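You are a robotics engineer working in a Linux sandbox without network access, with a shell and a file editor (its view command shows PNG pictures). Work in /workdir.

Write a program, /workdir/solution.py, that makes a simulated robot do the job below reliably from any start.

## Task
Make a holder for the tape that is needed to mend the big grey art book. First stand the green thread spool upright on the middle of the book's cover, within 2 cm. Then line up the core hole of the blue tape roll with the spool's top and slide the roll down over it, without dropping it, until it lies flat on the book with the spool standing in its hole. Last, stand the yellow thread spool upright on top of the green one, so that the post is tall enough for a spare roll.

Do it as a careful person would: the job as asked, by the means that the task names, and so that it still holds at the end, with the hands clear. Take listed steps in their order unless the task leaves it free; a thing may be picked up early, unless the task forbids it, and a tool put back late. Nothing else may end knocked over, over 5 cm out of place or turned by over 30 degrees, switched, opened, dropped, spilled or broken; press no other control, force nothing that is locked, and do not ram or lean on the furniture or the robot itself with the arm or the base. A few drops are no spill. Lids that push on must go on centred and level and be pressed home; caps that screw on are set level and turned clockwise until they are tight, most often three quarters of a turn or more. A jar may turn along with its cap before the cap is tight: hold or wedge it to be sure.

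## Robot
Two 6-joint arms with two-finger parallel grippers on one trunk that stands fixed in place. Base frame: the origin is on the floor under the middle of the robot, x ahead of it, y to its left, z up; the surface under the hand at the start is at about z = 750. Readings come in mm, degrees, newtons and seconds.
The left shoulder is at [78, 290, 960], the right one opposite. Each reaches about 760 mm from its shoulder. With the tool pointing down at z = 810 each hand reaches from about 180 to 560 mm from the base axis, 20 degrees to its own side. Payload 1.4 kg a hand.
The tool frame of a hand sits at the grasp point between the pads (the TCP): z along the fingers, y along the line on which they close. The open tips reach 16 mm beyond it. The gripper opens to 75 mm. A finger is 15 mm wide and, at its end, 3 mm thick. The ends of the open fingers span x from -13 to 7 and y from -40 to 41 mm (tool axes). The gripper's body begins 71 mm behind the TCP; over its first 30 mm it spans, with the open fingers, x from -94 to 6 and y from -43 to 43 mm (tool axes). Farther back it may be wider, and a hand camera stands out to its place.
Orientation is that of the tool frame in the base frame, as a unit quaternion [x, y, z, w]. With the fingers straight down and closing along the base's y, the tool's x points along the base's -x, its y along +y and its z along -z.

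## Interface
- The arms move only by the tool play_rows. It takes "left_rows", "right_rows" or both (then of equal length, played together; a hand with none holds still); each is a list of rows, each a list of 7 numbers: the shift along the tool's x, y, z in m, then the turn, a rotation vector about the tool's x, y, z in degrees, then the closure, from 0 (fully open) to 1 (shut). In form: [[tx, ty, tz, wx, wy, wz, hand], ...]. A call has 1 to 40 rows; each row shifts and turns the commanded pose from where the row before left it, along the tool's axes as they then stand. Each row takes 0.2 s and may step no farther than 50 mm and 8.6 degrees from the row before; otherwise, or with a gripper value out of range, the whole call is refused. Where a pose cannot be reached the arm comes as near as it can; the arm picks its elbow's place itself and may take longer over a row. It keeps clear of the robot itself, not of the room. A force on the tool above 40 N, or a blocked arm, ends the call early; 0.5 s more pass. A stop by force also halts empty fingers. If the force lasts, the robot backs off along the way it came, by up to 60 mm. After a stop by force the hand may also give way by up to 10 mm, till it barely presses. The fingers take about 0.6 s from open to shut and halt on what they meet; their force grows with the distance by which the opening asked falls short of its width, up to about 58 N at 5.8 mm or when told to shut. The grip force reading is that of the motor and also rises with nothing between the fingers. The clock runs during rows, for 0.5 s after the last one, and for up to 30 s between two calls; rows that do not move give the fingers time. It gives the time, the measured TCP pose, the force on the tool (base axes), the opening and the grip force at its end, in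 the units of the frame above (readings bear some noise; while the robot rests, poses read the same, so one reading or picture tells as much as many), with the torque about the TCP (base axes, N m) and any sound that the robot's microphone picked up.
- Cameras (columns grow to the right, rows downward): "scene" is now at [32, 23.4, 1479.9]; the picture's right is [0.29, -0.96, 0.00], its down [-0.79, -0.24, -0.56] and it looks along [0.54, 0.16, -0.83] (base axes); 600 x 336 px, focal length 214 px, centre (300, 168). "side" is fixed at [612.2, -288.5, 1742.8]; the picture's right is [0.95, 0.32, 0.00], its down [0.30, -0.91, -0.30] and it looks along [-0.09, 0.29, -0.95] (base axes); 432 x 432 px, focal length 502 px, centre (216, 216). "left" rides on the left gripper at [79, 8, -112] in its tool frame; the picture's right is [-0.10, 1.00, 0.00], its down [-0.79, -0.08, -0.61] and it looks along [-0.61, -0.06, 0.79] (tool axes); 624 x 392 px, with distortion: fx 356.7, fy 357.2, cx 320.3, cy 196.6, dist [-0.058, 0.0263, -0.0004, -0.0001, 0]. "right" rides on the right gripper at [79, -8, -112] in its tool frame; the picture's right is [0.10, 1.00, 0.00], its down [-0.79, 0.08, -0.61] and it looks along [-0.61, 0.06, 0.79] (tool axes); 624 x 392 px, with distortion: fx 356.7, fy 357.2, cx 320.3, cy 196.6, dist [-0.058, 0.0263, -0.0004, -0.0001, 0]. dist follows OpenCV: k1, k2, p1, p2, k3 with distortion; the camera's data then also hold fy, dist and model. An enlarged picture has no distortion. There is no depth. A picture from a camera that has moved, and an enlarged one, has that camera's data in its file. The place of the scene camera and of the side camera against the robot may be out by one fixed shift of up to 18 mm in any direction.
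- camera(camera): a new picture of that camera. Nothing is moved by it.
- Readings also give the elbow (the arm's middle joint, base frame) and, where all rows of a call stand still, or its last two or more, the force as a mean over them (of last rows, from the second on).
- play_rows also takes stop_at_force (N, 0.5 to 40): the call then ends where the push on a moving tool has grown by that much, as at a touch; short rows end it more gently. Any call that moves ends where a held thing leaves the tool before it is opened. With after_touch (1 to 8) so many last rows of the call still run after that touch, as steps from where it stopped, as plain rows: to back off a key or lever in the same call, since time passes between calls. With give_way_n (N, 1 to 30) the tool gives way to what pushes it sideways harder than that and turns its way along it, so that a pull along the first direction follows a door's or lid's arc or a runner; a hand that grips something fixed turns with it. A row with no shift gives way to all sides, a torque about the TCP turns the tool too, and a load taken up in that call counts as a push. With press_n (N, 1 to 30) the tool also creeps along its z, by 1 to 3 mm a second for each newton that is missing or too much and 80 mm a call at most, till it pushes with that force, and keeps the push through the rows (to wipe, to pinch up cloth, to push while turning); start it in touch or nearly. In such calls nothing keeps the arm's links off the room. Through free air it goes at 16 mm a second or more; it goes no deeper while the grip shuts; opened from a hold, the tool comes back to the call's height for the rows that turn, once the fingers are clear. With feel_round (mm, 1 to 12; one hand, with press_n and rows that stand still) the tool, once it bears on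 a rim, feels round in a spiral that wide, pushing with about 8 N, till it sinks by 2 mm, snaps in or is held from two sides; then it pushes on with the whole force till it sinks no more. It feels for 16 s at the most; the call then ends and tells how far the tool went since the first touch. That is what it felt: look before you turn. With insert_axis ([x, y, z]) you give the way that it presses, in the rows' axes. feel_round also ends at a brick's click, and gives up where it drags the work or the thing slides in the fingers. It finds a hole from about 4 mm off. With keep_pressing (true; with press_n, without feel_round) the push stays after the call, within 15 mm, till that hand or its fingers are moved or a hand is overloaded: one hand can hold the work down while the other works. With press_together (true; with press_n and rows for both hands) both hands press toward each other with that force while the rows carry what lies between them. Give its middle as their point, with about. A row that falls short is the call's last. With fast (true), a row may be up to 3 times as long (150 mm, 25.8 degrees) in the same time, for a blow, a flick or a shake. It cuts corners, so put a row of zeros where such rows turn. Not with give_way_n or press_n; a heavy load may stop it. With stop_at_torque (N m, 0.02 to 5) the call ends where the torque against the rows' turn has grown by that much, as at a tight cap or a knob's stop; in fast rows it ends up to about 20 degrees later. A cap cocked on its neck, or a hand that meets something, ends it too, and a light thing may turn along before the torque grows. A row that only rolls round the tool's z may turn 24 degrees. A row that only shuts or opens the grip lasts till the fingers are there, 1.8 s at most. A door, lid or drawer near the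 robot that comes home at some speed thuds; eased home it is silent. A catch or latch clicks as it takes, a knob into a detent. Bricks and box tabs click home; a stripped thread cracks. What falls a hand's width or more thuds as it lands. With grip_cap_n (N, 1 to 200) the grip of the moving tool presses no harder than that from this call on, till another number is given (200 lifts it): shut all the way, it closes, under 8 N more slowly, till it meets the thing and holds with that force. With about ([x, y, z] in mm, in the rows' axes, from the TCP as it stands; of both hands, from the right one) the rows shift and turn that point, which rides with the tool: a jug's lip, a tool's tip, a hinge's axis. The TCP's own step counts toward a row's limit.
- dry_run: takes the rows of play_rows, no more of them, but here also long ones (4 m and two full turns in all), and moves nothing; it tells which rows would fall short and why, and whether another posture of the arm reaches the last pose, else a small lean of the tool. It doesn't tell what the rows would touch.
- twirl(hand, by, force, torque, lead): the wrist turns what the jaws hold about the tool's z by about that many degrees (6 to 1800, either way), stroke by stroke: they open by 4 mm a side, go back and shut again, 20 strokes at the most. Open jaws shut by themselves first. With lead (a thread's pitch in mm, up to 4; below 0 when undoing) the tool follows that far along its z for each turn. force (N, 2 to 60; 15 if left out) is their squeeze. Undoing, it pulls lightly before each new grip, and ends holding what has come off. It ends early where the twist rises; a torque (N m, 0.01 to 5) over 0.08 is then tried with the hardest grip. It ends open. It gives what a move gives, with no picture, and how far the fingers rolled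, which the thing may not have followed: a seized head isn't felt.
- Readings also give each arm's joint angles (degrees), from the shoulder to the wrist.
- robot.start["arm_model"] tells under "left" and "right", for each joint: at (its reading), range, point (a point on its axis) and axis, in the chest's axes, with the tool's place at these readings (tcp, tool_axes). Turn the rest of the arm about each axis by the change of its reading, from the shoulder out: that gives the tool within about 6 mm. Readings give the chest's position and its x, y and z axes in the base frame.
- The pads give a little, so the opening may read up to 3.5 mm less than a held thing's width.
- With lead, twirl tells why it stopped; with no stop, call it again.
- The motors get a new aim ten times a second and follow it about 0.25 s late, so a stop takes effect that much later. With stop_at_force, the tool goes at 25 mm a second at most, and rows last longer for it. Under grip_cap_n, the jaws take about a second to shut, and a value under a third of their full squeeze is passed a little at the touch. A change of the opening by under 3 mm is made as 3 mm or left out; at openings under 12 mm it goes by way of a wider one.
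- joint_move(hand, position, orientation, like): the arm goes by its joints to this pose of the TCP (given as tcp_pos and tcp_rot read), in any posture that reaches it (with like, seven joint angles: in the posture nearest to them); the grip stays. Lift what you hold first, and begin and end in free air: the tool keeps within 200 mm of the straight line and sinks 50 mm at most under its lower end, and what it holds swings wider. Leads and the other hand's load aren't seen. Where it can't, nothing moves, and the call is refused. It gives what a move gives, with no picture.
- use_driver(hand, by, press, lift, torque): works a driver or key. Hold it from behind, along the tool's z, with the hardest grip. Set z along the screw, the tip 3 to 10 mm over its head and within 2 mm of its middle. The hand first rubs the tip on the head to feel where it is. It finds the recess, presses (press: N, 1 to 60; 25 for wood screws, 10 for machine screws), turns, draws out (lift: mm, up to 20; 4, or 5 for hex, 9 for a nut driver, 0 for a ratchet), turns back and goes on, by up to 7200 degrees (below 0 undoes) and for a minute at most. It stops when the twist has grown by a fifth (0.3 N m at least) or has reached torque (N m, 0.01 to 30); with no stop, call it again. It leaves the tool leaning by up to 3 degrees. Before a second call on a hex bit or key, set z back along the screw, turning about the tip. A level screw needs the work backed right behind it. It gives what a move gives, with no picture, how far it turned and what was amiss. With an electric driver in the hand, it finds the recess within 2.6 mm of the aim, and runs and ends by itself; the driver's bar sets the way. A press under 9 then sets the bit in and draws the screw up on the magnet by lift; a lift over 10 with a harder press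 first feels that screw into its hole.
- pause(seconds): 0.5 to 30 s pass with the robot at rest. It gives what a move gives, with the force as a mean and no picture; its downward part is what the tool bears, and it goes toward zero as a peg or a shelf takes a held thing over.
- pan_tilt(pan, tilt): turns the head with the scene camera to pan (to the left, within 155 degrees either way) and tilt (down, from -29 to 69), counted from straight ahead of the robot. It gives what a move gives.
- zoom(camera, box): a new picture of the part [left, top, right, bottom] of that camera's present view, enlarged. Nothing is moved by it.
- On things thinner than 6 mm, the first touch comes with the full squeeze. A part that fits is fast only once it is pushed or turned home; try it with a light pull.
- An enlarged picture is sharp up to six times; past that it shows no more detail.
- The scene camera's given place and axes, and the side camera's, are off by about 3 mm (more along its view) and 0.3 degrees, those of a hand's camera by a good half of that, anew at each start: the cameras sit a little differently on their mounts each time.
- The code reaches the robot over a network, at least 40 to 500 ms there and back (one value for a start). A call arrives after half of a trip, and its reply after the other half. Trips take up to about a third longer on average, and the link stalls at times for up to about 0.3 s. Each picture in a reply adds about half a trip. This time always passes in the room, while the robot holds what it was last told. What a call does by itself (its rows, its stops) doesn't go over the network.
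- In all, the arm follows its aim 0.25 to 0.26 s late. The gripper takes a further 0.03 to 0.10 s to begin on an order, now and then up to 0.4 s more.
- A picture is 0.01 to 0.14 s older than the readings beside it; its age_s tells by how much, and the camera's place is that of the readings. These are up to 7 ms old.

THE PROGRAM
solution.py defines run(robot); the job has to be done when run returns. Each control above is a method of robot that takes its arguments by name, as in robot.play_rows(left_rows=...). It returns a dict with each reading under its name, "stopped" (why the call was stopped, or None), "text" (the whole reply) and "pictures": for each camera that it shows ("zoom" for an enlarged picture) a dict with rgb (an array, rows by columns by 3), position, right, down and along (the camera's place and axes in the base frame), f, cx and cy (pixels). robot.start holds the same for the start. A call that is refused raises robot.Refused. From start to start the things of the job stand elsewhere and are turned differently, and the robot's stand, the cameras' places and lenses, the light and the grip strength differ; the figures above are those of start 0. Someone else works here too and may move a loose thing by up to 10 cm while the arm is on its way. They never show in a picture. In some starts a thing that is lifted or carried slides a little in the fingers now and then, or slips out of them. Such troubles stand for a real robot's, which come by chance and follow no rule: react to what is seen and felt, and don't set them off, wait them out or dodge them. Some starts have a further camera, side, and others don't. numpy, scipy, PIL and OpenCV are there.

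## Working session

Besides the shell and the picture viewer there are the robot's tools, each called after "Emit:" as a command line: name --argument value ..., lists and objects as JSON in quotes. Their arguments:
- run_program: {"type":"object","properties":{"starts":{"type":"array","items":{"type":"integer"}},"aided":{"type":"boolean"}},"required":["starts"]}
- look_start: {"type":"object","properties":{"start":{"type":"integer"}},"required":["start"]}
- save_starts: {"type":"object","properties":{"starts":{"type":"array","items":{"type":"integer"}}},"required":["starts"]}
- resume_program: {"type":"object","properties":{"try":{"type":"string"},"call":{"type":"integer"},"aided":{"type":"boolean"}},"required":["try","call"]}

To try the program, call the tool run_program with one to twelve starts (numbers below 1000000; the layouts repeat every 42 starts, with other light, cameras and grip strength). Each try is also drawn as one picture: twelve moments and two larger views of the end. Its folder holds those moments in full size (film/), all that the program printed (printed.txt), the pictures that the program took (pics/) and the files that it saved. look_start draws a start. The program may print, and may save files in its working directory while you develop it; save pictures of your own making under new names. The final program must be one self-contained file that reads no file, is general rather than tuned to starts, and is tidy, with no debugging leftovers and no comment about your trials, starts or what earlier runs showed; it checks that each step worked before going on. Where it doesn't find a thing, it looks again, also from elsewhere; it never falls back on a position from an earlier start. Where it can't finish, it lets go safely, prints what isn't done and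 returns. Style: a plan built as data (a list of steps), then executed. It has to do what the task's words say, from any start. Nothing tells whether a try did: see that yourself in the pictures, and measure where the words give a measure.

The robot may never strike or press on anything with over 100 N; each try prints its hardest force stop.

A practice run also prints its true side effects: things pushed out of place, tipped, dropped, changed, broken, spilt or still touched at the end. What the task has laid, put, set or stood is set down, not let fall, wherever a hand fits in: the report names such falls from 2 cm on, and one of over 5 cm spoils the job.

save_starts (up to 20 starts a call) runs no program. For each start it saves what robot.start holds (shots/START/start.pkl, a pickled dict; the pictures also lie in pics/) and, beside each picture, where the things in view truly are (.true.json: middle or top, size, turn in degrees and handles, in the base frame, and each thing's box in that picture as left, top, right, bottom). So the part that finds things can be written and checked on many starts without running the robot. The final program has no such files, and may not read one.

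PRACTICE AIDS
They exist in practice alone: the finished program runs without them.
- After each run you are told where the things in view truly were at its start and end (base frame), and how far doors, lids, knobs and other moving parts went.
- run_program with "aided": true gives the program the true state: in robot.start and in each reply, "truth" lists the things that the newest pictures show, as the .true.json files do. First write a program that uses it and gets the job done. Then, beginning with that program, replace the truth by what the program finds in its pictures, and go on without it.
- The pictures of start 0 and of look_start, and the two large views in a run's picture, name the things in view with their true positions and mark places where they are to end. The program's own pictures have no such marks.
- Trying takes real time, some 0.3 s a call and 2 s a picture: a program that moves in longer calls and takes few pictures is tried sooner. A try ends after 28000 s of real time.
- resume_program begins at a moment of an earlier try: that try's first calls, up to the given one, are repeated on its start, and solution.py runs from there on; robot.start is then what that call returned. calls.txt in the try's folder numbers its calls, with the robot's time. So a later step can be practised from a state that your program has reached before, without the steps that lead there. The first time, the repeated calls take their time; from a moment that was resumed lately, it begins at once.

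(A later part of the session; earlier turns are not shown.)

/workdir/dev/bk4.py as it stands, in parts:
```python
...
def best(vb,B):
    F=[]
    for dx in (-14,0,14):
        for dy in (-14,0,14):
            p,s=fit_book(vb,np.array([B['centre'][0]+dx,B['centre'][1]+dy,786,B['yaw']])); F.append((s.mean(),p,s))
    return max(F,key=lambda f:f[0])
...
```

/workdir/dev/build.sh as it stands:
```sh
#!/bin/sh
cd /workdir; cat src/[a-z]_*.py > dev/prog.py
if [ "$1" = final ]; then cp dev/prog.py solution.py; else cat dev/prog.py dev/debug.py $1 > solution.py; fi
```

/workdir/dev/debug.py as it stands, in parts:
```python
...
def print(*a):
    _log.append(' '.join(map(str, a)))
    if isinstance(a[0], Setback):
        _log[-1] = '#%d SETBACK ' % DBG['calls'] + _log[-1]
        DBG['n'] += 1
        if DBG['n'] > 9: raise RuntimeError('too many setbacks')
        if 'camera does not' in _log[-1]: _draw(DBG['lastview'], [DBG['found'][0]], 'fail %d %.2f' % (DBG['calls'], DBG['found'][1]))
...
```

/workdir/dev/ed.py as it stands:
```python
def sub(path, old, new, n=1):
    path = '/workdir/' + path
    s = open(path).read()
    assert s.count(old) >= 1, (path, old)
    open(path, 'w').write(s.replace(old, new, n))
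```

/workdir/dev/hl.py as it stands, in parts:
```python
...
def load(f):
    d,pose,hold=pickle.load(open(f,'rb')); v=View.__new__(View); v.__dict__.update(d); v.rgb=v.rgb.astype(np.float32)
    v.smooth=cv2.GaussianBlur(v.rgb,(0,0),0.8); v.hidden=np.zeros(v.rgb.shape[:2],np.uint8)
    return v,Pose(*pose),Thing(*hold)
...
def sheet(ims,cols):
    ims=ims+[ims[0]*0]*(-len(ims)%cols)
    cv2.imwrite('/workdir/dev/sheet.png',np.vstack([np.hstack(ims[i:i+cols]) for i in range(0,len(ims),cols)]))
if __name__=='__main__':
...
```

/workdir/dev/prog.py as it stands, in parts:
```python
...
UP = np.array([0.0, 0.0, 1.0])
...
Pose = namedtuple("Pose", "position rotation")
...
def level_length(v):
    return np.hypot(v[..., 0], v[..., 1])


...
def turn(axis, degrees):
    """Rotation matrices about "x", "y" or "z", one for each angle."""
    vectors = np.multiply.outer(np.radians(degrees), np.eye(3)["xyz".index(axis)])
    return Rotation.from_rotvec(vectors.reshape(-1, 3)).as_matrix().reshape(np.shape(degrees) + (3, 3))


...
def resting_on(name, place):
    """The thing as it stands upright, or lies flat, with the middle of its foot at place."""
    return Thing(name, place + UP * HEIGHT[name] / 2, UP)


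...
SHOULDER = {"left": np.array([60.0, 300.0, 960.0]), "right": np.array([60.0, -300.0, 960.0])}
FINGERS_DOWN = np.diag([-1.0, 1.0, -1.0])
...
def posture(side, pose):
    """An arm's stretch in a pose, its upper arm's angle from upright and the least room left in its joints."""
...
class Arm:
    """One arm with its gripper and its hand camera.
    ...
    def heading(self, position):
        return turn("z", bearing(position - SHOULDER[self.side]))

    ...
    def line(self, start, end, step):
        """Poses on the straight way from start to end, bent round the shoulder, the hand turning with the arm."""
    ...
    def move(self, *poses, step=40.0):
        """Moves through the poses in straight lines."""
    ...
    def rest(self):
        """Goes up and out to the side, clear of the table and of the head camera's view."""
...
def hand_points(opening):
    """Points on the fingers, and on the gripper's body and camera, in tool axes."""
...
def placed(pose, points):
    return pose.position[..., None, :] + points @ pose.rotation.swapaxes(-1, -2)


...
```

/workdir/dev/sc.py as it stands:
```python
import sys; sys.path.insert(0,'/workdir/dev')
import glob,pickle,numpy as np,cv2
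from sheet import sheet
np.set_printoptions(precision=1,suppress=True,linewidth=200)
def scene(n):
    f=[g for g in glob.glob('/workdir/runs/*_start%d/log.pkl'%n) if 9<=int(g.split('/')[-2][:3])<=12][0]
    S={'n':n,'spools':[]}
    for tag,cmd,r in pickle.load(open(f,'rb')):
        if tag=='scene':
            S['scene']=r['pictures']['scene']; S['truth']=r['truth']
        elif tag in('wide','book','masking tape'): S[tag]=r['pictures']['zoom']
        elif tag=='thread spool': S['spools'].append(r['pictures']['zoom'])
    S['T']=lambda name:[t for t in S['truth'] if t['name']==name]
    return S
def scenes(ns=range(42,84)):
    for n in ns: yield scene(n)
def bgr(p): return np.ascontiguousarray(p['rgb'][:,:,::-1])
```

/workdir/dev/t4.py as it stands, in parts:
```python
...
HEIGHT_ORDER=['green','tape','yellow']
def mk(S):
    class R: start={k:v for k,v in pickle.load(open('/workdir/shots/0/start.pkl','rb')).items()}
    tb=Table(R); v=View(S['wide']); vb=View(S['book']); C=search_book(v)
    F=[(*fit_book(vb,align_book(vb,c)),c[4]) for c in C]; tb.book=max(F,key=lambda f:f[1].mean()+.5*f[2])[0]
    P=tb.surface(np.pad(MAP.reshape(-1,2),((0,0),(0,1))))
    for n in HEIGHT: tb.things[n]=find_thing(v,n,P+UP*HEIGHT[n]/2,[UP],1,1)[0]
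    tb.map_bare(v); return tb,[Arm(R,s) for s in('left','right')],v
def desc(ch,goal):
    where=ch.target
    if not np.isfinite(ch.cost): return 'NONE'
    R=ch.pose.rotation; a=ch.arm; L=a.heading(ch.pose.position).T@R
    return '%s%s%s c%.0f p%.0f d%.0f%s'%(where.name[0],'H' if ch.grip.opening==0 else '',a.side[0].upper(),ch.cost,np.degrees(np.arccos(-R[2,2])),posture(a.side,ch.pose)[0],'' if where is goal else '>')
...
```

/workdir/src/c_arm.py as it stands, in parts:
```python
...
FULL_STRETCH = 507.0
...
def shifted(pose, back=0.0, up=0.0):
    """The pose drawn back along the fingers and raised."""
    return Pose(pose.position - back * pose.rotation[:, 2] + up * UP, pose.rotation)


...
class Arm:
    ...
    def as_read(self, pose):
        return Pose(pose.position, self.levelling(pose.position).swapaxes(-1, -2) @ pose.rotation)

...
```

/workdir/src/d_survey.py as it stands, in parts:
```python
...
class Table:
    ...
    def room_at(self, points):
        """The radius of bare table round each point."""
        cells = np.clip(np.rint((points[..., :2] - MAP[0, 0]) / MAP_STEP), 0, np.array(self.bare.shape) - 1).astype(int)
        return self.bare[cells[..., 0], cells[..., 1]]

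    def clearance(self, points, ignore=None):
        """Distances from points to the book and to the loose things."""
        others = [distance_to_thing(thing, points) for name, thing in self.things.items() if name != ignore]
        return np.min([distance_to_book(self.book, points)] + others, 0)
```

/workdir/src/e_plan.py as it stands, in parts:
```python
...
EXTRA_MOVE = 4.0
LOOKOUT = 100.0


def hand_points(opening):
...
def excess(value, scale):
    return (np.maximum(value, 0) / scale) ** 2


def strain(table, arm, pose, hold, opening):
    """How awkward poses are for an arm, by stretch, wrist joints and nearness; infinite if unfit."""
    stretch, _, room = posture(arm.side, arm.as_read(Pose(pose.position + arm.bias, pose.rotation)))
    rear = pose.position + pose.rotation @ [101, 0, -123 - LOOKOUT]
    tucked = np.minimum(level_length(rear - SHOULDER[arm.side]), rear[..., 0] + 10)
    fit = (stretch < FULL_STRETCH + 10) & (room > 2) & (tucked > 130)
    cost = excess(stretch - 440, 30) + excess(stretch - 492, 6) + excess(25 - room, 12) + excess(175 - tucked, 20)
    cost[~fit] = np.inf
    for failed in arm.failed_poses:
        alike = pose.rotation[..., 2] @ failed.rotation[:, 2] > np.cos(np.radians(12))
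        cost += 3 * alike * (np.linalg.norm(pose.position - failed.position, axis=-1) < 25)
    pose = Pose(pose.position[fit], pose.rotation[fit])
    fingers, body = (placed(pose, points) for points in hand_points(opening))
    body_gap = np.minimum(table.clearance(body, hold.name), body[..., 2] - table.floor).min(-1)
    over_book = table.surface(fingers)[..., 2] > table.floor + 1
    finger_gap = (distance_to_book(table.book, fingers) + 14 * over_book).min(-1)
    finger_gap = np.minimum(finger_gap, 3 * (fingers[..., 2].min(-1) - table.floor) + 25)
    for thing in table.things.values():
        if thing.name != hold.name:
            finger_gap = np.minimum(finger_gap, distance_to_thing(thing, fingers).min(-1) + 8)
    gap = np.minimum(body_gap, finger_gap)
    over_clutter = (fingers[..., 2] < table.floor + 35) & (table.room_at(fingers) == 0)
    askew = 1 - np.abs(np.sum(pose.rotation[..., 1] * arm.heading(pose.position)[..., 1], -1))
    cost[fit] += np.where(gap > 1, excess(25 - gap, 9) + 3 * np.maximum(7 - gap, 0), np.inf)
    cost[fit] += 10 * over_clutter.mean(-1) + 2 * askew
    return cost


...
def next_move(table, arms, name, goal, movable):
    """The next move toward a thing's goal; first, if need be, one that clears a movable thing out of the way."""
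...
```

View /workdir/runs/033_start42018/film.png

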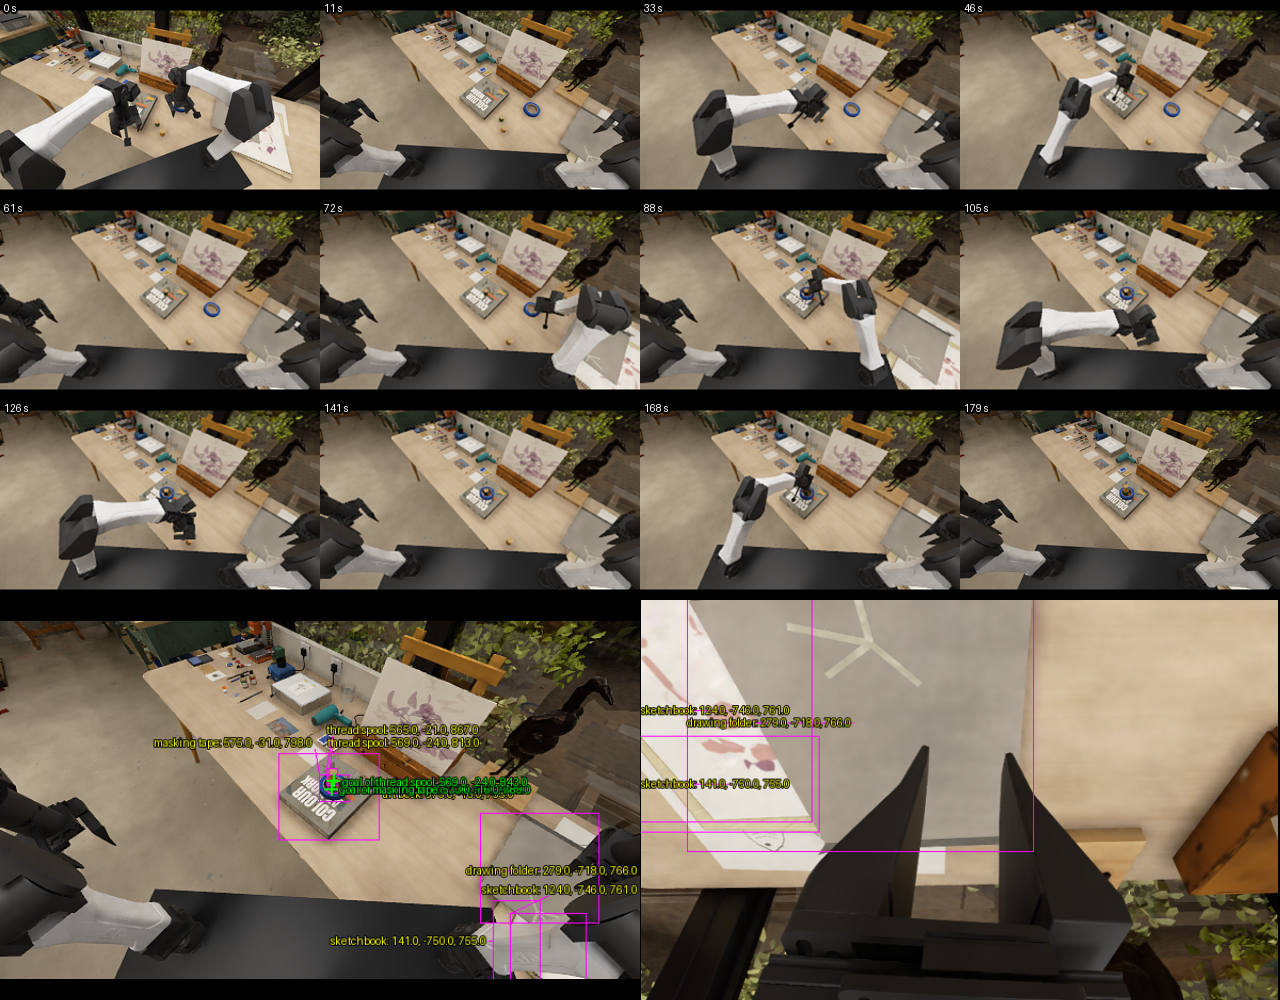

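```bash
cd /workdir; python3 - <<'E'
import pickle
s=pickle.load(open('shots/0/start.pkl','rb'))
for side in('left','right'):
    m=s['arm_model'][side]
    print(side, m if not isinstance(m,dict) else '')
    if isinstance(m,dict):
        for k,v in m.items(): print('  ',k,v)
E
grep -h "out of reach\|!!" runs/02[4-9]_*/dbg.txt runs/03[01]_*/dbg.txt | cut -c1-220 | head -30
```

```text
left 
   at [28.6, 11.28, 0.0, 90.66, 77.54, 90.27, 28.47]
   range [[-148.0, 173.0], [-88.0, 118.0], [0.0, 0.0], [2.0, 175.0], [-88.0, 88.0], [2.0, 178.0], [-118.0, 118.0]]
   point [[60.0, 300.0, -40.9], [77.5, 290.4, 0.0], [77.5, 290.4, 0.0], [122.9, 265.7, 258.9], [344.2, 145.0, 266.9], [379.5, 125.8, 193.3], [345.2, 144.7, 157.6]]
   axis [[0.0, 0.0, -1.0], [0.4786, 0.878, 0.0], [0.0, 0.0, 0.0], [0.4786, 0.878, 0.0], [0.4786, 0.878, 0.0], [0.878, -0.4786, 0.0091], [-0.0102, 0.0003, 0.9999]]
   slides [False, False, False, False, False, False, False]
   tcp [302.5, 144.8, 26.2]
   tool_axes [[-0.9999, 0.0022, -0.0102], [0.0022, 1.0, -0.0002], [0.0102, -0.0003, -0.9999]]
right 
   at [19.45, 17.99, 0.0, 88.07, 73.58, 89.57, 19.36]
   range [[-148.0, 173.0], [-88.0, 118.0], [0.0, 0.0], [2.0, 175.0], [-88.0, 88.0], [2.0, 178.0], [-118.0, 118.0]]
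   point [[60.0, -300.0, -40.9], [78.8, -293.3, 0.0], [78.8, -293.3, 0.0], [155.7, -266.2, 251.1], [393.4, -182.2, 241.0], [431.1, -168.9, 167.2], [393.9, -181.8, 131.7]]
   axis [[0.0, 0.0, 1.0], [-0.3331, 0.9429, 0.0], [0.0, 0.0, 0.0], [-0.3331, 0.9429, 0.0], [-0.3331, 0.9429, 0.0], [-0.9429, -0.333, -0.0063], [0.0034, 0.0092, -1.0]]
   slides [False, False, False, False, False, False, False]
   tcp [350.4, -180.6, 0.5]
   tool_axes [[-1.0, -0.0017, -0.0034], [-0.0017, 1.0, 0.0092], [0.0034, 0.0092, -1.0]]
  !! 37 play_rows None [('right hand out of reach, approached as far as the arm can', 'row 10 (row 10: joint 6 at its end (1 is at the shoulder); short by 1.0 mm and 7.0 degrees)')]
  !! 133 play_rows None [('right hand out of reach, approached as far as the arm can', 'row 5 (row 5: joint 6 at its end (1 is at the shoulder); short by 7.0 mm and 3.0 degrees)')]
  !! 103 play_rows None [('right hand out of reach, approached as far as the arm can', 'row 16 (row 16: joint 4 at its end (1 is at the shoulder); short by 10.0 mm and 2.0 degrees)')]
  !! 104 play_rows None [('right hand out of reach, approached as far as the arm can', 'row 1 (row 1: joint 4 at its end (1 is at the shoulder); short by 12.0 mm and 0.0 degrees)')]
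  !! 162 play_rows None [('right hand out of reach, approached as far as the arm can', 'row 15 (row 15: joint 4 at its end (1 is at the shoulder); short by 18.0 mm and 4.0 degrees)')]
  !! 163 play_rows None [('right hand out of reach, approached as far as the arm can', 'row 1 (row 1: joint 4 at its end (1 is at the shoulder); short by 12.0 mm and 0.0 degrees)')]
  !! 199 play_rows None [('right hand out of reach, approached as far as the arm can', 'row 17 (row 17: joint 4 at its end (1 is at the shoulder); short by 6.0 mm and 1.0 degrees)')]
  !! 200 play_rows None [('right hand out of reach, approached as far as the arm can', 'row 1 (row 1: joint 4 at its end (1 is at the shoulder); short by 12.0 mm and 0.0 degrees)')]
```

```bash
cd /workdir; cp solution.py dev/final_v1.py; sh dev/build.sh; echo built debug
```

```text
built debug
```

Emit:
run_program --starts '[42018]'

```text
start 42018: the program ran to its end; ended at 137 s after 121 calls; force stops 0; side effects: none; picture: runs/034_start42018/film.png
truly, at the start (base frame, mm): thread spool middle [380.0, -136.0, 777.0], turned 74.0 degrees; art book middle [573.0, -16.0, 768.0], turned 50.0 degrees; masking tape middle [472.0, -363.0, 762.0], turned -50.0 degrees; thread spool middle [306.0, -146.0, 777.0], turned -170.0 degrees
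truly, at the end (base frame, mm): thread spool middle [570.0, -22.0, 813.0], turned 78.0 degrees; art book middle [573.0, -16.0, 768.0], turned 50.0 degrees; masking tape middle [577.0, -29.0, 798.0], turned -22.0 degrees; thread spool middle [567.0, -22.0, 867.0], turned -140.0 degrees; drawing folder middle [279.0, -718.0, 766.0], turned 137.0 degrees; sketchbook middle [124.0, -746.0, 761.0], turned 137.0 degrees; sketchbook middle [141.0, -750.0, 755.0], turned 132.0 degrees
truly, parts that move: table easel drawer slides from 0 (shut) to 150 (open) mm: 0 at the start, 0 to 0 on the way, 0 at the end; paint dryer power switch turns from 0 (shut) to 50 (open) degrees: -0 at the start, -0 to -0 on the way, -0 at the end
The tape holder stands.
```

```bash
cd /workdir; grep -E "TAKE|SETBACK|!!" runs/034_start42018/dbg.txt | cut -c1-200; cat > solution.py <<'E'
def run(robot):
    for k, v in robot.start.items():
        if k not in ("pictures", "arm_model", "text") and not k.startswith(("right_", "chest")):
            print(k, v)
E
```

```text
#9 TAKE green right cost 0.5 pitch 41 yaw -19 d228 hold (4.3 0.0 -1.1)
#18 SETBACK the hand camera does not find the green spool where it was
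#25 TAKE green left cost 0.5 pitch 41 yaw 23 d396 hold (4.3 0.0 -1.1)
#56 TAKE tape right cost 1.3 pitch 41 yaw 4 d286 hold (8.3 48.0 3.4)
#89 TAKE yellow left cost 0.4 pitch 49 yaw 1 d343 hold (4.1 0.0 -1.7)
```

Emit:
resume_program --try "033_start42018" --call 97

```text
start 42018: the program ran to its end; ended at 110 s after 0 calls; force stops 0; side effects: none; picture: runs/035_start42018/film.png
truly, at the start (base frame, mm): thread spool middle [380.0, -136.0, 777.0], turned 74.0 degrees; art book middle [573.0, -16.0, 768.0], turned 50.0 degrees; masking tape middle [472.0, -363.0, 762.0], turned -50.0 degrees; thread spool middle [306.0, -146.0, 777.0], turned -170.0 degrees
truly, at the end (base frame, mm): thread spool middle [569.0, -24.0, 813.0], turned 89.0 degrees; art book middle [573.0, -16.0, 768.0], turned 50.0 degrees; masking tape middle [575.0, -31.0, 798.0], turned -29.0 degrees; thread spool middle [231.0, -174.0, 777.0], turned -144.0 degrees; drawing folder middle [279.0, -718.0, 766.0], turned 137.0 degrees; sketchbook middle [124.0, -746.0, 761.0], turned 137.0 degrees; sketchbook middle [141.0, -750.0, 755.0], turned 132.0 degrees
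truly, parts that move: table easel drawer slides from 0 (shut) to 150 (open) mm: 0 at the start, 0 to 0 on the way, 0 at the end
stopped None
clock 109.6
left_tcp_pos [219.9, -161.3, 845.8]
left_tcp_rot [0.61, 0.671, -0.273, 0.321]
left_force [-1.9, 3.8, 0.6]
left_ft_torque [0.09, -0.01, -0.01]
left_grip_width 74.6
left_finger_force 0.0
left_joint angles [68.1, 27.2, 0.0, 115.8, -11.9, 79.0, -11.4]
left_elbow [111.9, 169.0, 1194.9]
left hand out of reach, approached as far as the arm can row 1 (row 1: the arm would meet the robot's body; short by 13.0 mm and 0.0 degrees)
left joints allow a turn about the tool's z of [0.0, -20.0]
head pan, tilt [3.2, 55.4]
```

Emit:
resume_program --try "033_start42018" --call 117

```text
start 42018: the program ran to its end; ended at 133 s after 0 calls; force stops 0; side effects: none; picture: runs/036_start42018/film.png
truly, at the start (base frame, mm): thread spool middle [380.0, -136.0, 777.0], turned 74.0 degrees; art book middle [573.0, -16.0, 768.0], turned 50.0 degrees; masking tape middle [472.0, -363.0, 762.0], turned -50.0 degrees; thread spool middle [306.0, -146.0, 777.0], turned -170.0 degrees
truly, at the end (base frame, mm): thread spool middle [569.0, -24.0, 813.0], turned 89.0 degrees; art book middle [573.0, -16.0, 768.0], turned 50.0 degrees; masking tape middle [575.0, -31.0, 798.0], turned -29.0 degrees; thread spool middle [231.0, -174.0, 777.0], turned -144.0 degrees; drawing folder middle [279.0, -718.0, 766.0], turned 137.0 degrees; sketchbook middle [124.0, -746.0, 761.0], turned 137.0 degrees; sketchbook middle [141.0, -750.0, 755.0], turned 132.0 degrees
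stopped None
clock 132.6
left_tcp_pos [220.9, -186.9, 808.8]
left_tcp_rot [0.709, 0.542, -0.34, 0.298]
left_force [-1.9, 3.4, 1.0]
left_ft_torque [0.08, 0.01, -0.02]
left_grip_width 74.6
left_finger_force 0.0
left_joint angles [64.8, 38.3, 0.0, 109.2, -15.2, 61.3, -27.6]
left_elbow [137.9, 134.0, 1166.9]
left hand out of reach, approached as far as the arm can row 1 (row 1: the arm would meet the robot's body; short by 8.0 mm and 1.0 degrees)
left joints allow a turn about the tool's z of [0.0, -50.0]
head pan, tilt [3.2, 55.4]
```

```bash
cd /workdir; cp dev/final_v1.py solution.py
```

```text
(no output)
```

```bash
cd /workdir/dev; python3 - <<'E'
from prog import *
np.set_printoptions(precision=1,suppress=True)
for p,q in (((219.9,-161.3,845.8),(0.61,0.671,-0.273,0.321)),((220.9,-186.9,808.8),(0.709,0.542,-0.34,0.298))):
    pose=Pose(np.array(p),Rotation.from_quat(q).as_matrix())
    f,b=hand_points(75); B=placed(pose,b); print('z axis',pose.rotation[:,2]); print('min x body',B[B[:,0].argmin()],b[B[:,0].argmin()])
    print('wrist',pose.position-166.6*pose.rotation[:,2]-44*pose.rotation[:,0],'rear',pose.position+pose.rotation@[101,0,-223])
E
cat prog.py > ../solution.py; cat >> ../solution.py <<'E'

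def run(robot):
    import pickle
    rng = np.random.default_rng(1); out = []
    arms = [Arm(robot, s) for s in SHOULDER]
    arm = arms[0]; arms[1].rest()
    arm.move(Pose(np.array([400., 50, 930]), turn("z", -35) @ turn("y", -30) @ FINGERS_DOWN))
    while len(out) < 700:
        p = np.array([rng.uniform(150, 380), rng.uniform(-330, 330), rng.uniform(770, 900)])
        R = arm.heading(p) @ turn("z", rng.uniform(-50, 50)) @ turn("y", -rng.uniform(0, 58)) @ FINGERS_DOWN
        st, _, room = posture("left", Pose(p, R))
        if st > 500 or room < 8: continue
        row = [*((p - arm.aim.position) @ arm.aim.rotation / 1000).tolist(), *Rotation.from_matrix(arm.aim.rotation.T @ R).as_rotvec(degrees=True).tolist(), 0]
        r = robot.dry_run(left_rows=[row]); out.append((p, R, r["text"]))
    pickle.dump(out, open("dry.pkl", "wb")); print(out[0][2][:600]); print(out[1][2][:600])
E
```

```text
z axis [ 0.1 -0.8 -0.6]
min x body [167.  -85.5 905.3] [   6.  -43. -101.]
wrist [205.8 -63.3 986.8] rear [193.1  72.7 912.4]
z axis [-0.2 -0.8 -0.6]
min x body [ 173.4 -173.8  924.1] [-94. -43. -71.]
wrist [239.4 -80.1 942.7] rear [274.7  46.5 859.5]
```

Emit:
run_program --starts '[18]' --aided true

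```text
start 18: the program ran to its end; ended at 170 s after 702 calls; force stops 0; side effects: none; picture: runs/037_start18/film.png
truly, at the start (base frame, mm): thread spool middle [380.0, -136.0, 777.0], turned 74.0 degrees; art book middle [573.0, -16.0, 768.0], turned 50.0 degrees; masking tape middle [472.0, -363.0, 762.0], turned -50.0 degrees; thread spool middle [306.0, -146.0, 777.0], turned -170.0 degrees
truly, at the end (base frame, mm): thread spool middle [380.0, -136.0, 777.0], turned 74.0 degrees; art book middle [573.0, -16.0, 768.0], turned 50.0 degrees; masking tape middle [472.0, -363.0, 762.0], turned -50.0 degrees; thread spool middle [306.0, -146.0, 777.0], turned -170.0 degrees; drawing folder middle [279.0, -718.0, 766.0], turned 137.0 degrees; sketchbook middle [124.0, -746.0, 761.0], turned 137.0 degrees; sketchbook middle [141.0, -750.0, 755.0], turned 132.0 degrees; blank watercolour board middle [792.0, 64.0, 751.0], turned -135.0 degrees
every row is in reach
every row is in reach
```

```bash
cd /workdir; cp dev/final_v1.py solution.py
```

```text
(no output)
```

```bash
cd /workdir/dev; python3 - <<'E'
from prog import *
import pickle,re,collections
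np.set_printoptions(precision=0,suppress=True)
D=pickle.load(open('../runs/037_start18/dry.pkl','rb'))
print(collections.Counter(re.sub(r'[\d.-]+','#',t)[:110] for _,_,t in D).most_common(12))
rows=[]
for p,R,t in D:
    pose=Pose(p,R); f,b=hand_points(75); B=placed(pose,np.vstack([f,b]))
    wrist=p-166.6*R[:,2]-44*R[:,0]
    k=B[:,0].argmin()
    rows.append((("body" in t),B[k,0],B[k,1],B[k,2],*wrist,*p,t))
import matplotlib
E
python3 - <<'E'
import sys; sys.path.insert(0,'/workdir/dev')
from prog import *
import pickle
D=pickle.load(open('/workdir/runs/037_start18/dry.pkl','rb'))
im=np.full((900,1500,3),255,np.uint8)
for p,R,t in D:
    pose=Pose(p,R); f,b=hand_points(75); B=placed(pose,np.vstack([f,b])); wrist=p-166.6*R[:,2]-44*R[:,0]; k=B[:,0].argmin()
    c=(0,0,255) if 'body' in t else (0,160,0) if 'every row' in t else (200,200,200)
    cv2.circle(im,(int(750-B[k,1]*1.6),int(440-B[k,0]*1.1)),3,c,-1)
    cv2.circle(im,(int(750-wrist[1]*1.6),int(890-wrist[0]*1.1)),3,c,-1)
for base in(440,890):
    for x in range(0,400,50): cv2.line(im,(0,int(base-x*1.1)),(1500,int(base-x*1.1)),(180,180,180),1); cv2.putText(im,str(x),(0,int(base-x*1.1)),0,.5,(0,0,0))
for y in range(-400,401,100): cv2.putText(im,str(y),(int(750-y*1.6),14),0,.5,(0,0,0))
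cv2.imwrite('/workdir/dev/sheet.png',im)
E
```

```text
[('every row is in reach', 514), ("left hand would fall short: row # (row #: the arm would meet the robot's body; short by # mm and # degrees; no", 184), ("left hand would fall short: row # (row #: the arm would meet the robot's body; short by # mm and # degrees; an", 1), ('left hand would fall short: row # (row #: the arm would meet the other arm; short by # mm and # degrees; no cl', 1)]Traceback (most recent call last):
  File "<stdin>", line 12, in <module>
ModuleNotFoundError: No module named 'matplotlib'
```

View /workdir/dev/sheet.png

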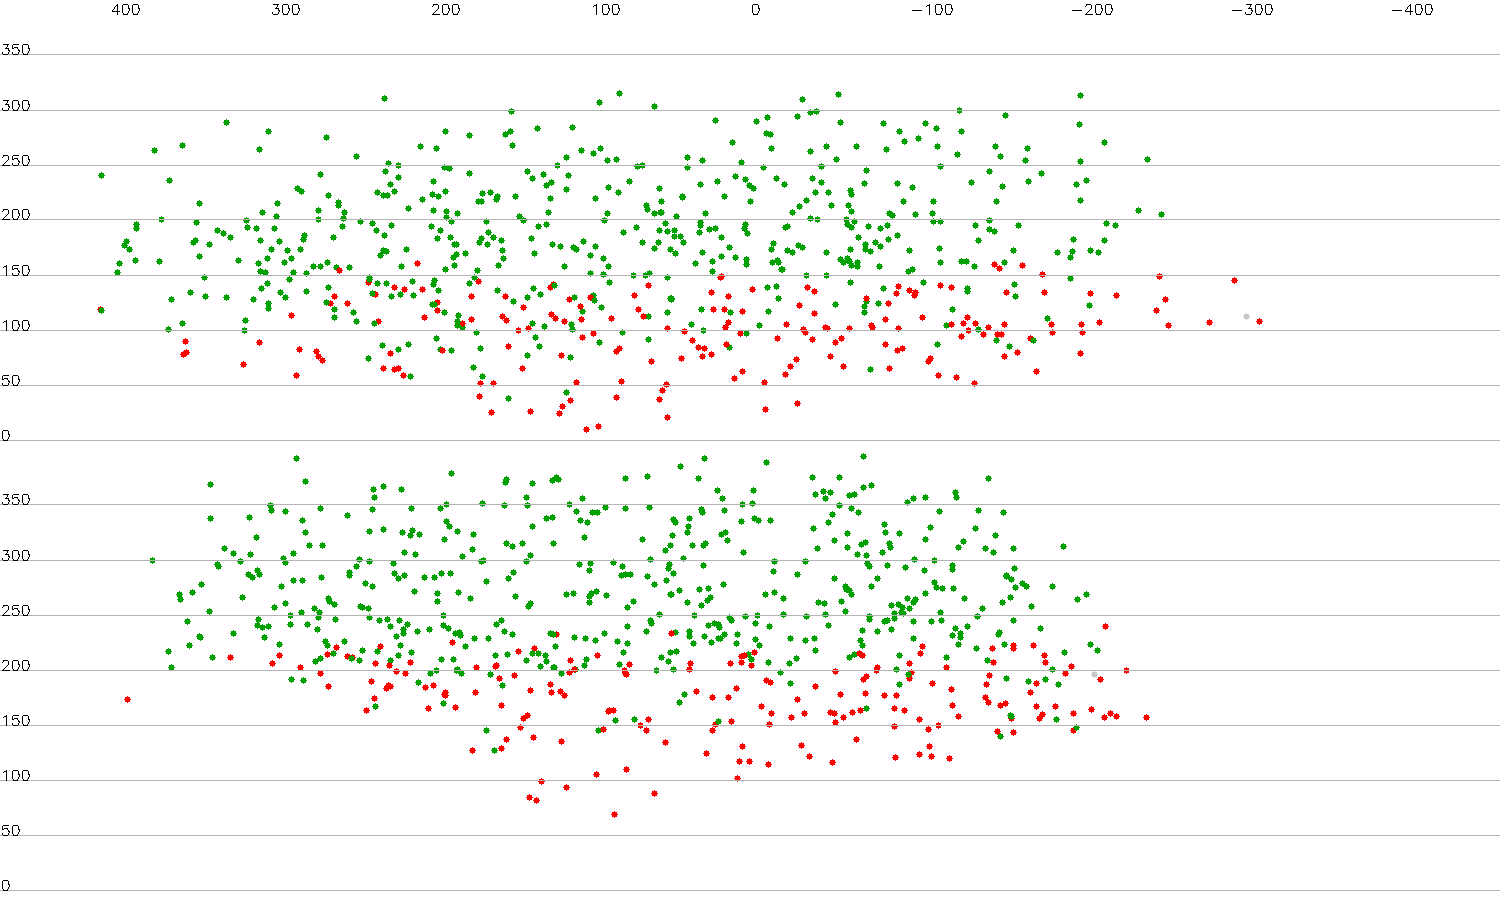

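```bash
cd /workdir/dev; python3 - <<'E'
from prog import *
import pickle,itertools
D=[d for d in pickle.load(open('../runs/037_start18/dry.pkl','rb')) if 'other arm' not in d[2]]
y=np.array(['body' in t for _,_,t in D])
f,b=hand_points(75)
extra=np.array([(-44,0,-166.6),(-44,0,-130)])
P=np.array([placed(Pose(p,R),np.vstack([f,b])) for p,R,t in D])
def dist(P,x0,z0,z1):
    bx=np.stack([P[...,0]-x0,np.abs(P[...,2]-(z0+z1)/2)-(z1-z0)/2],-1)
    return (np.linalg.norm(np.maximum(bx,0),axis=-1)+np.minimum(bx.max(-1),0)).min(-1)
res=[]
for x0,z0,z1 in itertools.product(range(80,171,10),range(820,931,10),range(880,1001,20)):
    if z1<=z0: continue
    d=dist(P,x0,z0,z1); thr=d[y].max()
    res.append((np.sum((d<=thr)&~y),x0,z0,z1,thr))
for r in sorted(res)[:8]: print(r)
for r in sorted(res)[:1]+[(0,130,880,920,0),(0,140,890,920,0)]:
  for p,q in (((219.9,-161.3,845.8),(0.61,0.671,-0.273,0.321)),((220.9,-186.9,808.8),(0.709,0.542,-0.34,0.298))):
    pose=Pose(np.array(p),Rotation.from_quat(q).as_matrix()); print(r[1:4],dist(placed(pose,np.vstack([f,b])),*r[1:4]), dist(P,*r[1:4])[y].max())
E
```

```text
(np.int64(104), 110, 820, 880, np.float64(51.669554557627464))
(np.int64(105), 120, 820, 880, np.float64(43.90172001459562))
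(np.int64(107), 100, 820, 880, np.float64(61.61016595413508))
(np.int64(110), 90, 820, 880, np.float64(71.37096612434402))
(np.int64(110), 90, 830, 880, np.float64(71.37096612434402))
(np.int64(110), 100, 830, 880, np.float64(62.47441607303555))
(np.int64(113), 80, 820, 880, np.float64(81.28478067081375))
(np.int64(113), 80, 830, 880, np.float64(81.32423955480347))
(110, 820, 880) 43.553269140953546 51.669554557627464
(110, 820, 880) 53.70388849866467 51.669554557627464
(130, 880, 920) 23.673780988822656 77.54936790283314
(130, 880, 920) 26.923307212176894 77.54936790283314
(140, 890, 920) 18.36017194852553 71.55059497169974
(140, 890, 920) 16.923307212176894 71.55059497169974
```

```bash
cd /workdir/dev; python3 - <<'E'
from prog import *
import pickle,itertools
from scipy.optimize import minimize
np.set_printoptions(precision=0,suppress=True)
D=[d for d in pickle.load(open('../runs/037_start18/dry.pkl','rb')) if 'other arm' not in d[2]]
y=np.array(['body' in t for _,_,t in D])
PS=Pose(np.array([d[0] for d in D]),np.array([d[1] for d in D]))
def dist(P,x0,z0,z1):
    bx=np.stack([P[...,0]-x0,np.abs(P[...,2]-(z0+z1)/2)-(z1-z0)/2],-1)
    return (np.linalg.norm(np.maximum(bx,0),axis=-1)+np.minimum(bx.max(-1),0))
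rng=np.random.default_rng(0); best=[]
def model(s):
    pts=s[3:].reshape(-1,4); return (dist(placed(PS,pts[:,:3]),*s[:3])-pts[:,3]).min(-1)
for k in range(8):
    s0=np.array([110,840,890, 86,8,-121,20, -44,0,-166,50, -44,0,-90,50, -20,0,-30,30],float)+rng.normal(0,8,19)
    r=minimize(lambda s:np.sum(np.logaddexp(0,np.where(y,1,-1)*model(s)/3))+1e-4*np.sum((s-s0)**2),s0,method='L-BFGS-B')
    m=model(r.x); best.append((r.fun,np.sum((m<0)!=y),r.x))
for b in sorted(best,key=lambda b:b[0])[:4]: print(b)
E
```

```text
(np.float64(32.073797491086154), np.int64(7), array([ 173.,  824.,  871.,   77.,   12., -122.,    8.,  -44.,   17.,
       -146.,   64.,  -30.,  -10.,  -72.,   46.,  -19.,   -3.,  -20.,
         35.]))
(np.float64(32.14193540579929), np.int64(7), array([ 174.,  824.,  872.,   77.,   12., -123.,    7.,  -41.,   11.,
       -153.,   57.,  -31.,  -10.,  -73.,   46.,  -20.,   -3.,  -20.,
         34.]))
(np.float64(32.151725819441836), np.int64(7), array([ 174.,  823.,  872.,   77.,   12., -122.,    7.,  -33.,   15.,
       -157.,   53.,  -31.,  -10.,  -72.,   46.,  -19.,   -3.,  -20.,
         35.]))
(np.float64(32.17374462345588), np.int64(7), array([ 174.,  824.,  872.,   77.,   12., -123.,    7.,  -37.,   14.,
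       -150.,   56.,  -31.,  -10.,  -73.,   46.,  -20.,   -3.,  -20.,
         35.]))
```

```bash
cd /workdir/dev && python3 t4.py > /tmp/plan_before.txt 2>&1 & 
cd /workdir/dev && sleep 5 && mkdir -p /tmp/new && python3 - <<'E'
from ed import sub
sub('src/c_arm.py','pose.position - back * pose.rotation[:, 2] + up * UP','pose.position - back * pose.rotation[..., 2] + up * UP')
sub('src/e_plan.py','''LOOKOUT = 100.0
''','''LOOKOUT = 100.0
CROSSBAR_FRONT, CROSSBAR_TOP = 173.0, 872.0
''')
sub('src/e_plan.py','''def strain(table, arm, pose, hold, opening):
    """How awkward poses are for an arm, by stretch, wrist joints and nearness; infinite if unfit."""
    stretch, _, room = posture(arm.side, arm.as_read(Pose(pose.position + arm.bias, pose.rotation)))
    rear = pose.position + pose.rotation @ [101, 0, -123 - LOOKOUT]
    tucked = np.minimum(level_length(rear - SHOULDER[arm.side]), rear[..., 0] + 10)
    fit = (stretch < FULL_STRETCH + 10) & (room > 2) & (tucked > 130)
    cost = excess(stretch - 440, 30) + excess(stretch - 492, 6) + excess(25 - room, 12) + excess(175 - tucked, 20)
''','''def trunk_gap(side, pose):
    """The room that a hand on its way into a pose leaves to its shoulder and to the bar that bears the shoulders."""
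    balls, radii = np.array([(86, 0, -121), (-31, 0, -73), (-44, 0, -150)]), np.array([15, 50, 62])
    centres = np.array([placed(shifted(pose, back), balls) for back in (0, LOOKOUT / 2, LOOKOUT)])
    from_bar = np.linalg.norm(np.maximum(centres[..., ::2] - [CROSSBAR_FRONT, CROSSBAR_TOP], 0), axis=-1) - radii
    from_shoulder = level_length(centres[-1, ..., 0, :] - SHOULDER[side]) - 150
    return np.minimum(from_bar.min((0, -1)), from_shoulder)


def strain(table, arm, pose, hold, opening):
    """How awkward poses are for an arm, by stretch, wrist joints and nearness; infinite if unfit."""
    read = arm.as_read(Pose(pose.position + arm.bias, pose.rotation))
    stretch, _, room = posture(arm.side, read)
    trunk = trunk_gap(arm.side, read)
    fit = (stretch < FULL_STRETCH + 10) & (room > 2) & (trunk > -5)
    cost = excess(stretch - 440, 30) + excess(stretch - 492, 6) + excess(25 - room, 12) + excess(35 - trunk, 14)
''')
E
wait; cd /workdir; sh dev/build.sh; cd dev; python3 t4.py > /tmp/plan_after.txt 2>&1; diff <(sed 's/ [0-9]*s$//' /tmp/plan_before.txt) <(sed 's/ [0-9]*s$//' /tmp/plan_after.txt)
```

```text
17c17
< 16 | gR c1 p45 d203 | tR c4 p48 d479 | yR c1 p49 d231
---
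> 16 | gR c1 p45 d206 | tR c4 p48 d479 | yR c1 p49 d231
19c19
< 18 | gR c0 p45 d231 | tR c2 p41 d284 | yR c1 p49 d177
---
> 18 | gR c1 p45 d230 | tR c2 p41 d284 | yR c1 p49 d177
```

```bash
cd /workdir/dev; cat > t9.py <<'E'
from t4 import *
rng=np.random.default_rng(int(sys.argv[1])); 
for S in scenes([42+int(k) for k in sys.argv[2:]]):
    tb0,arms,v=mk(S)
    for name in('green','yellow'):
      for ang in (150,180,210,110,250):
        tb=copy.copy(tb0); tb.things=dict(tb0.things); t=tb.things[name]
        c=t.centre+100*turn('z',ang)[:,0]
        if tb.room_at(c)<15 or tb.clearance(c,name)<25 or c[0]>330: continue
        tb.things[name]=t._replace(centre=c); line='%d %s (%.0f %.0f)'%(S['n']-42,name,c[0],c[1])
        for n in('green','tape','yellow'):
            goal=resting_on(n,tb.book[:3]+UP*54*(n=='yellow'))
            for k in range(5):
                ch=next_move(tb,arms,n,goal,list(HEIGHT_ORDER[HEIGHT_ORDER.index(n)+1:])) if n==name else None
                if ch is None: tb.things[n]=goal; break
                where=ch.target; line+=' '+desc(ch,goal)+('' if where is None else ' gap%.0f'%trunk_gap(ch.arm.side,ch.pose))
                if where is None: break
                tb.things[where.name]=where
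                if where is goal: break
        print(line,flush=True)
E
python3 t9.py 0 18 10 16 6 & python3 t9.py 0 37 35 8 36 9 34; wait
```

```text
18 green (308 -91) gL c1 p49 d297 gap45
18 yellow (286 -58) yR c1 p49 d192 gap40
18 yellow (286 -245) yL c1 p49 d426 gap44
10 yellow (282 -152) yL c1 p41 d370 gap51
10 yellow (268 -202) yL c1 p45 d393 gap35
10 yellow (282 -252) yL c1 p45 d444 gap47
6 yellow (323 -176) yL c2 p49 d376 gap25
6 yellow (309 -226) yL c2 p49 d415 gap46
6 yellow (323 -276) yL c2 p53 d452 gap58
```

```bash
cd /workdir/dev; sed -i 's/if tb.room_at(c)<15 or tb.clearance/if tb.clearance/' t9.py; python3 t9.py 0 18 10 16 & python3 t9.py 0 37 6 35; wait
```

```text
37 green (241 12) gR c4 p45 d228 gap17
18 green (308 -91) gL c1 p49 d297 gap45
18 yellow (233 -102) yL c4 p53 d330 gap28
37 green (227 -38) gR c7 p45 d202 gap8
37 green (241 -88) gR c3 p45 d191 gap22
18 yellow (220 -152) yL c5 p53 d388 gap20
37 green (293 56) gR c2 p45 d275 gap32
18 yellow (233 -202) yL c3 p53 d408 gap28
18 yellow (286 -58) yR c1 p49 d192 gap40
18 yellow (286 -245) yL c1 p49 d426 gap44
37 yellow (226 -92) yR c6 p49 d230 gap18
37 yellow (213 -142) yR c10 p49 d210 gap5
37 yellow (226 -192) yR c8 p45 d172 gap8
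10 yellow (282 -152) yL c1 p41 d370 gap51
37 yellow (278 -48) yR c2 p45 d204 gap36
10 yellow (268 -202) yL c1 p45 d393 gap35
10 yellow (282 -252) yL c1 p45 d444 gap47
37 yellow (278 -236) yR c3 p45 d185 gap44
6 yellow (323 -176) yL c2 p49 d376 gap25
16 green (301 -225) gR c2 p45 d174 gap40
6 yellow (309 -226) yL c2 p49 d415 gap46
16 green (288 -275) gR c3 p45 d184 gap27
6 yellow (323 -276) yL c2 p53 d452 gap58
16 green (301 -325) gR c3 p45 d196 gap40
```

```bash
cd /workdir; sh dev/build.sh; tail -3 solution.py | cut -c1-100
```

```text
    v = copy.copy(view); v.rgb = view.rgb.clip(0, 255).astype(np.uint8); v.smooth = None; v.hidden =
    pickle.dump((v.__dict__, tuple(arm.pose), tuple(arm.hold)), open('h%03d.pkl' % DBG['calls'], 'wb
_wrap(None, 'see_held', _keep)
```

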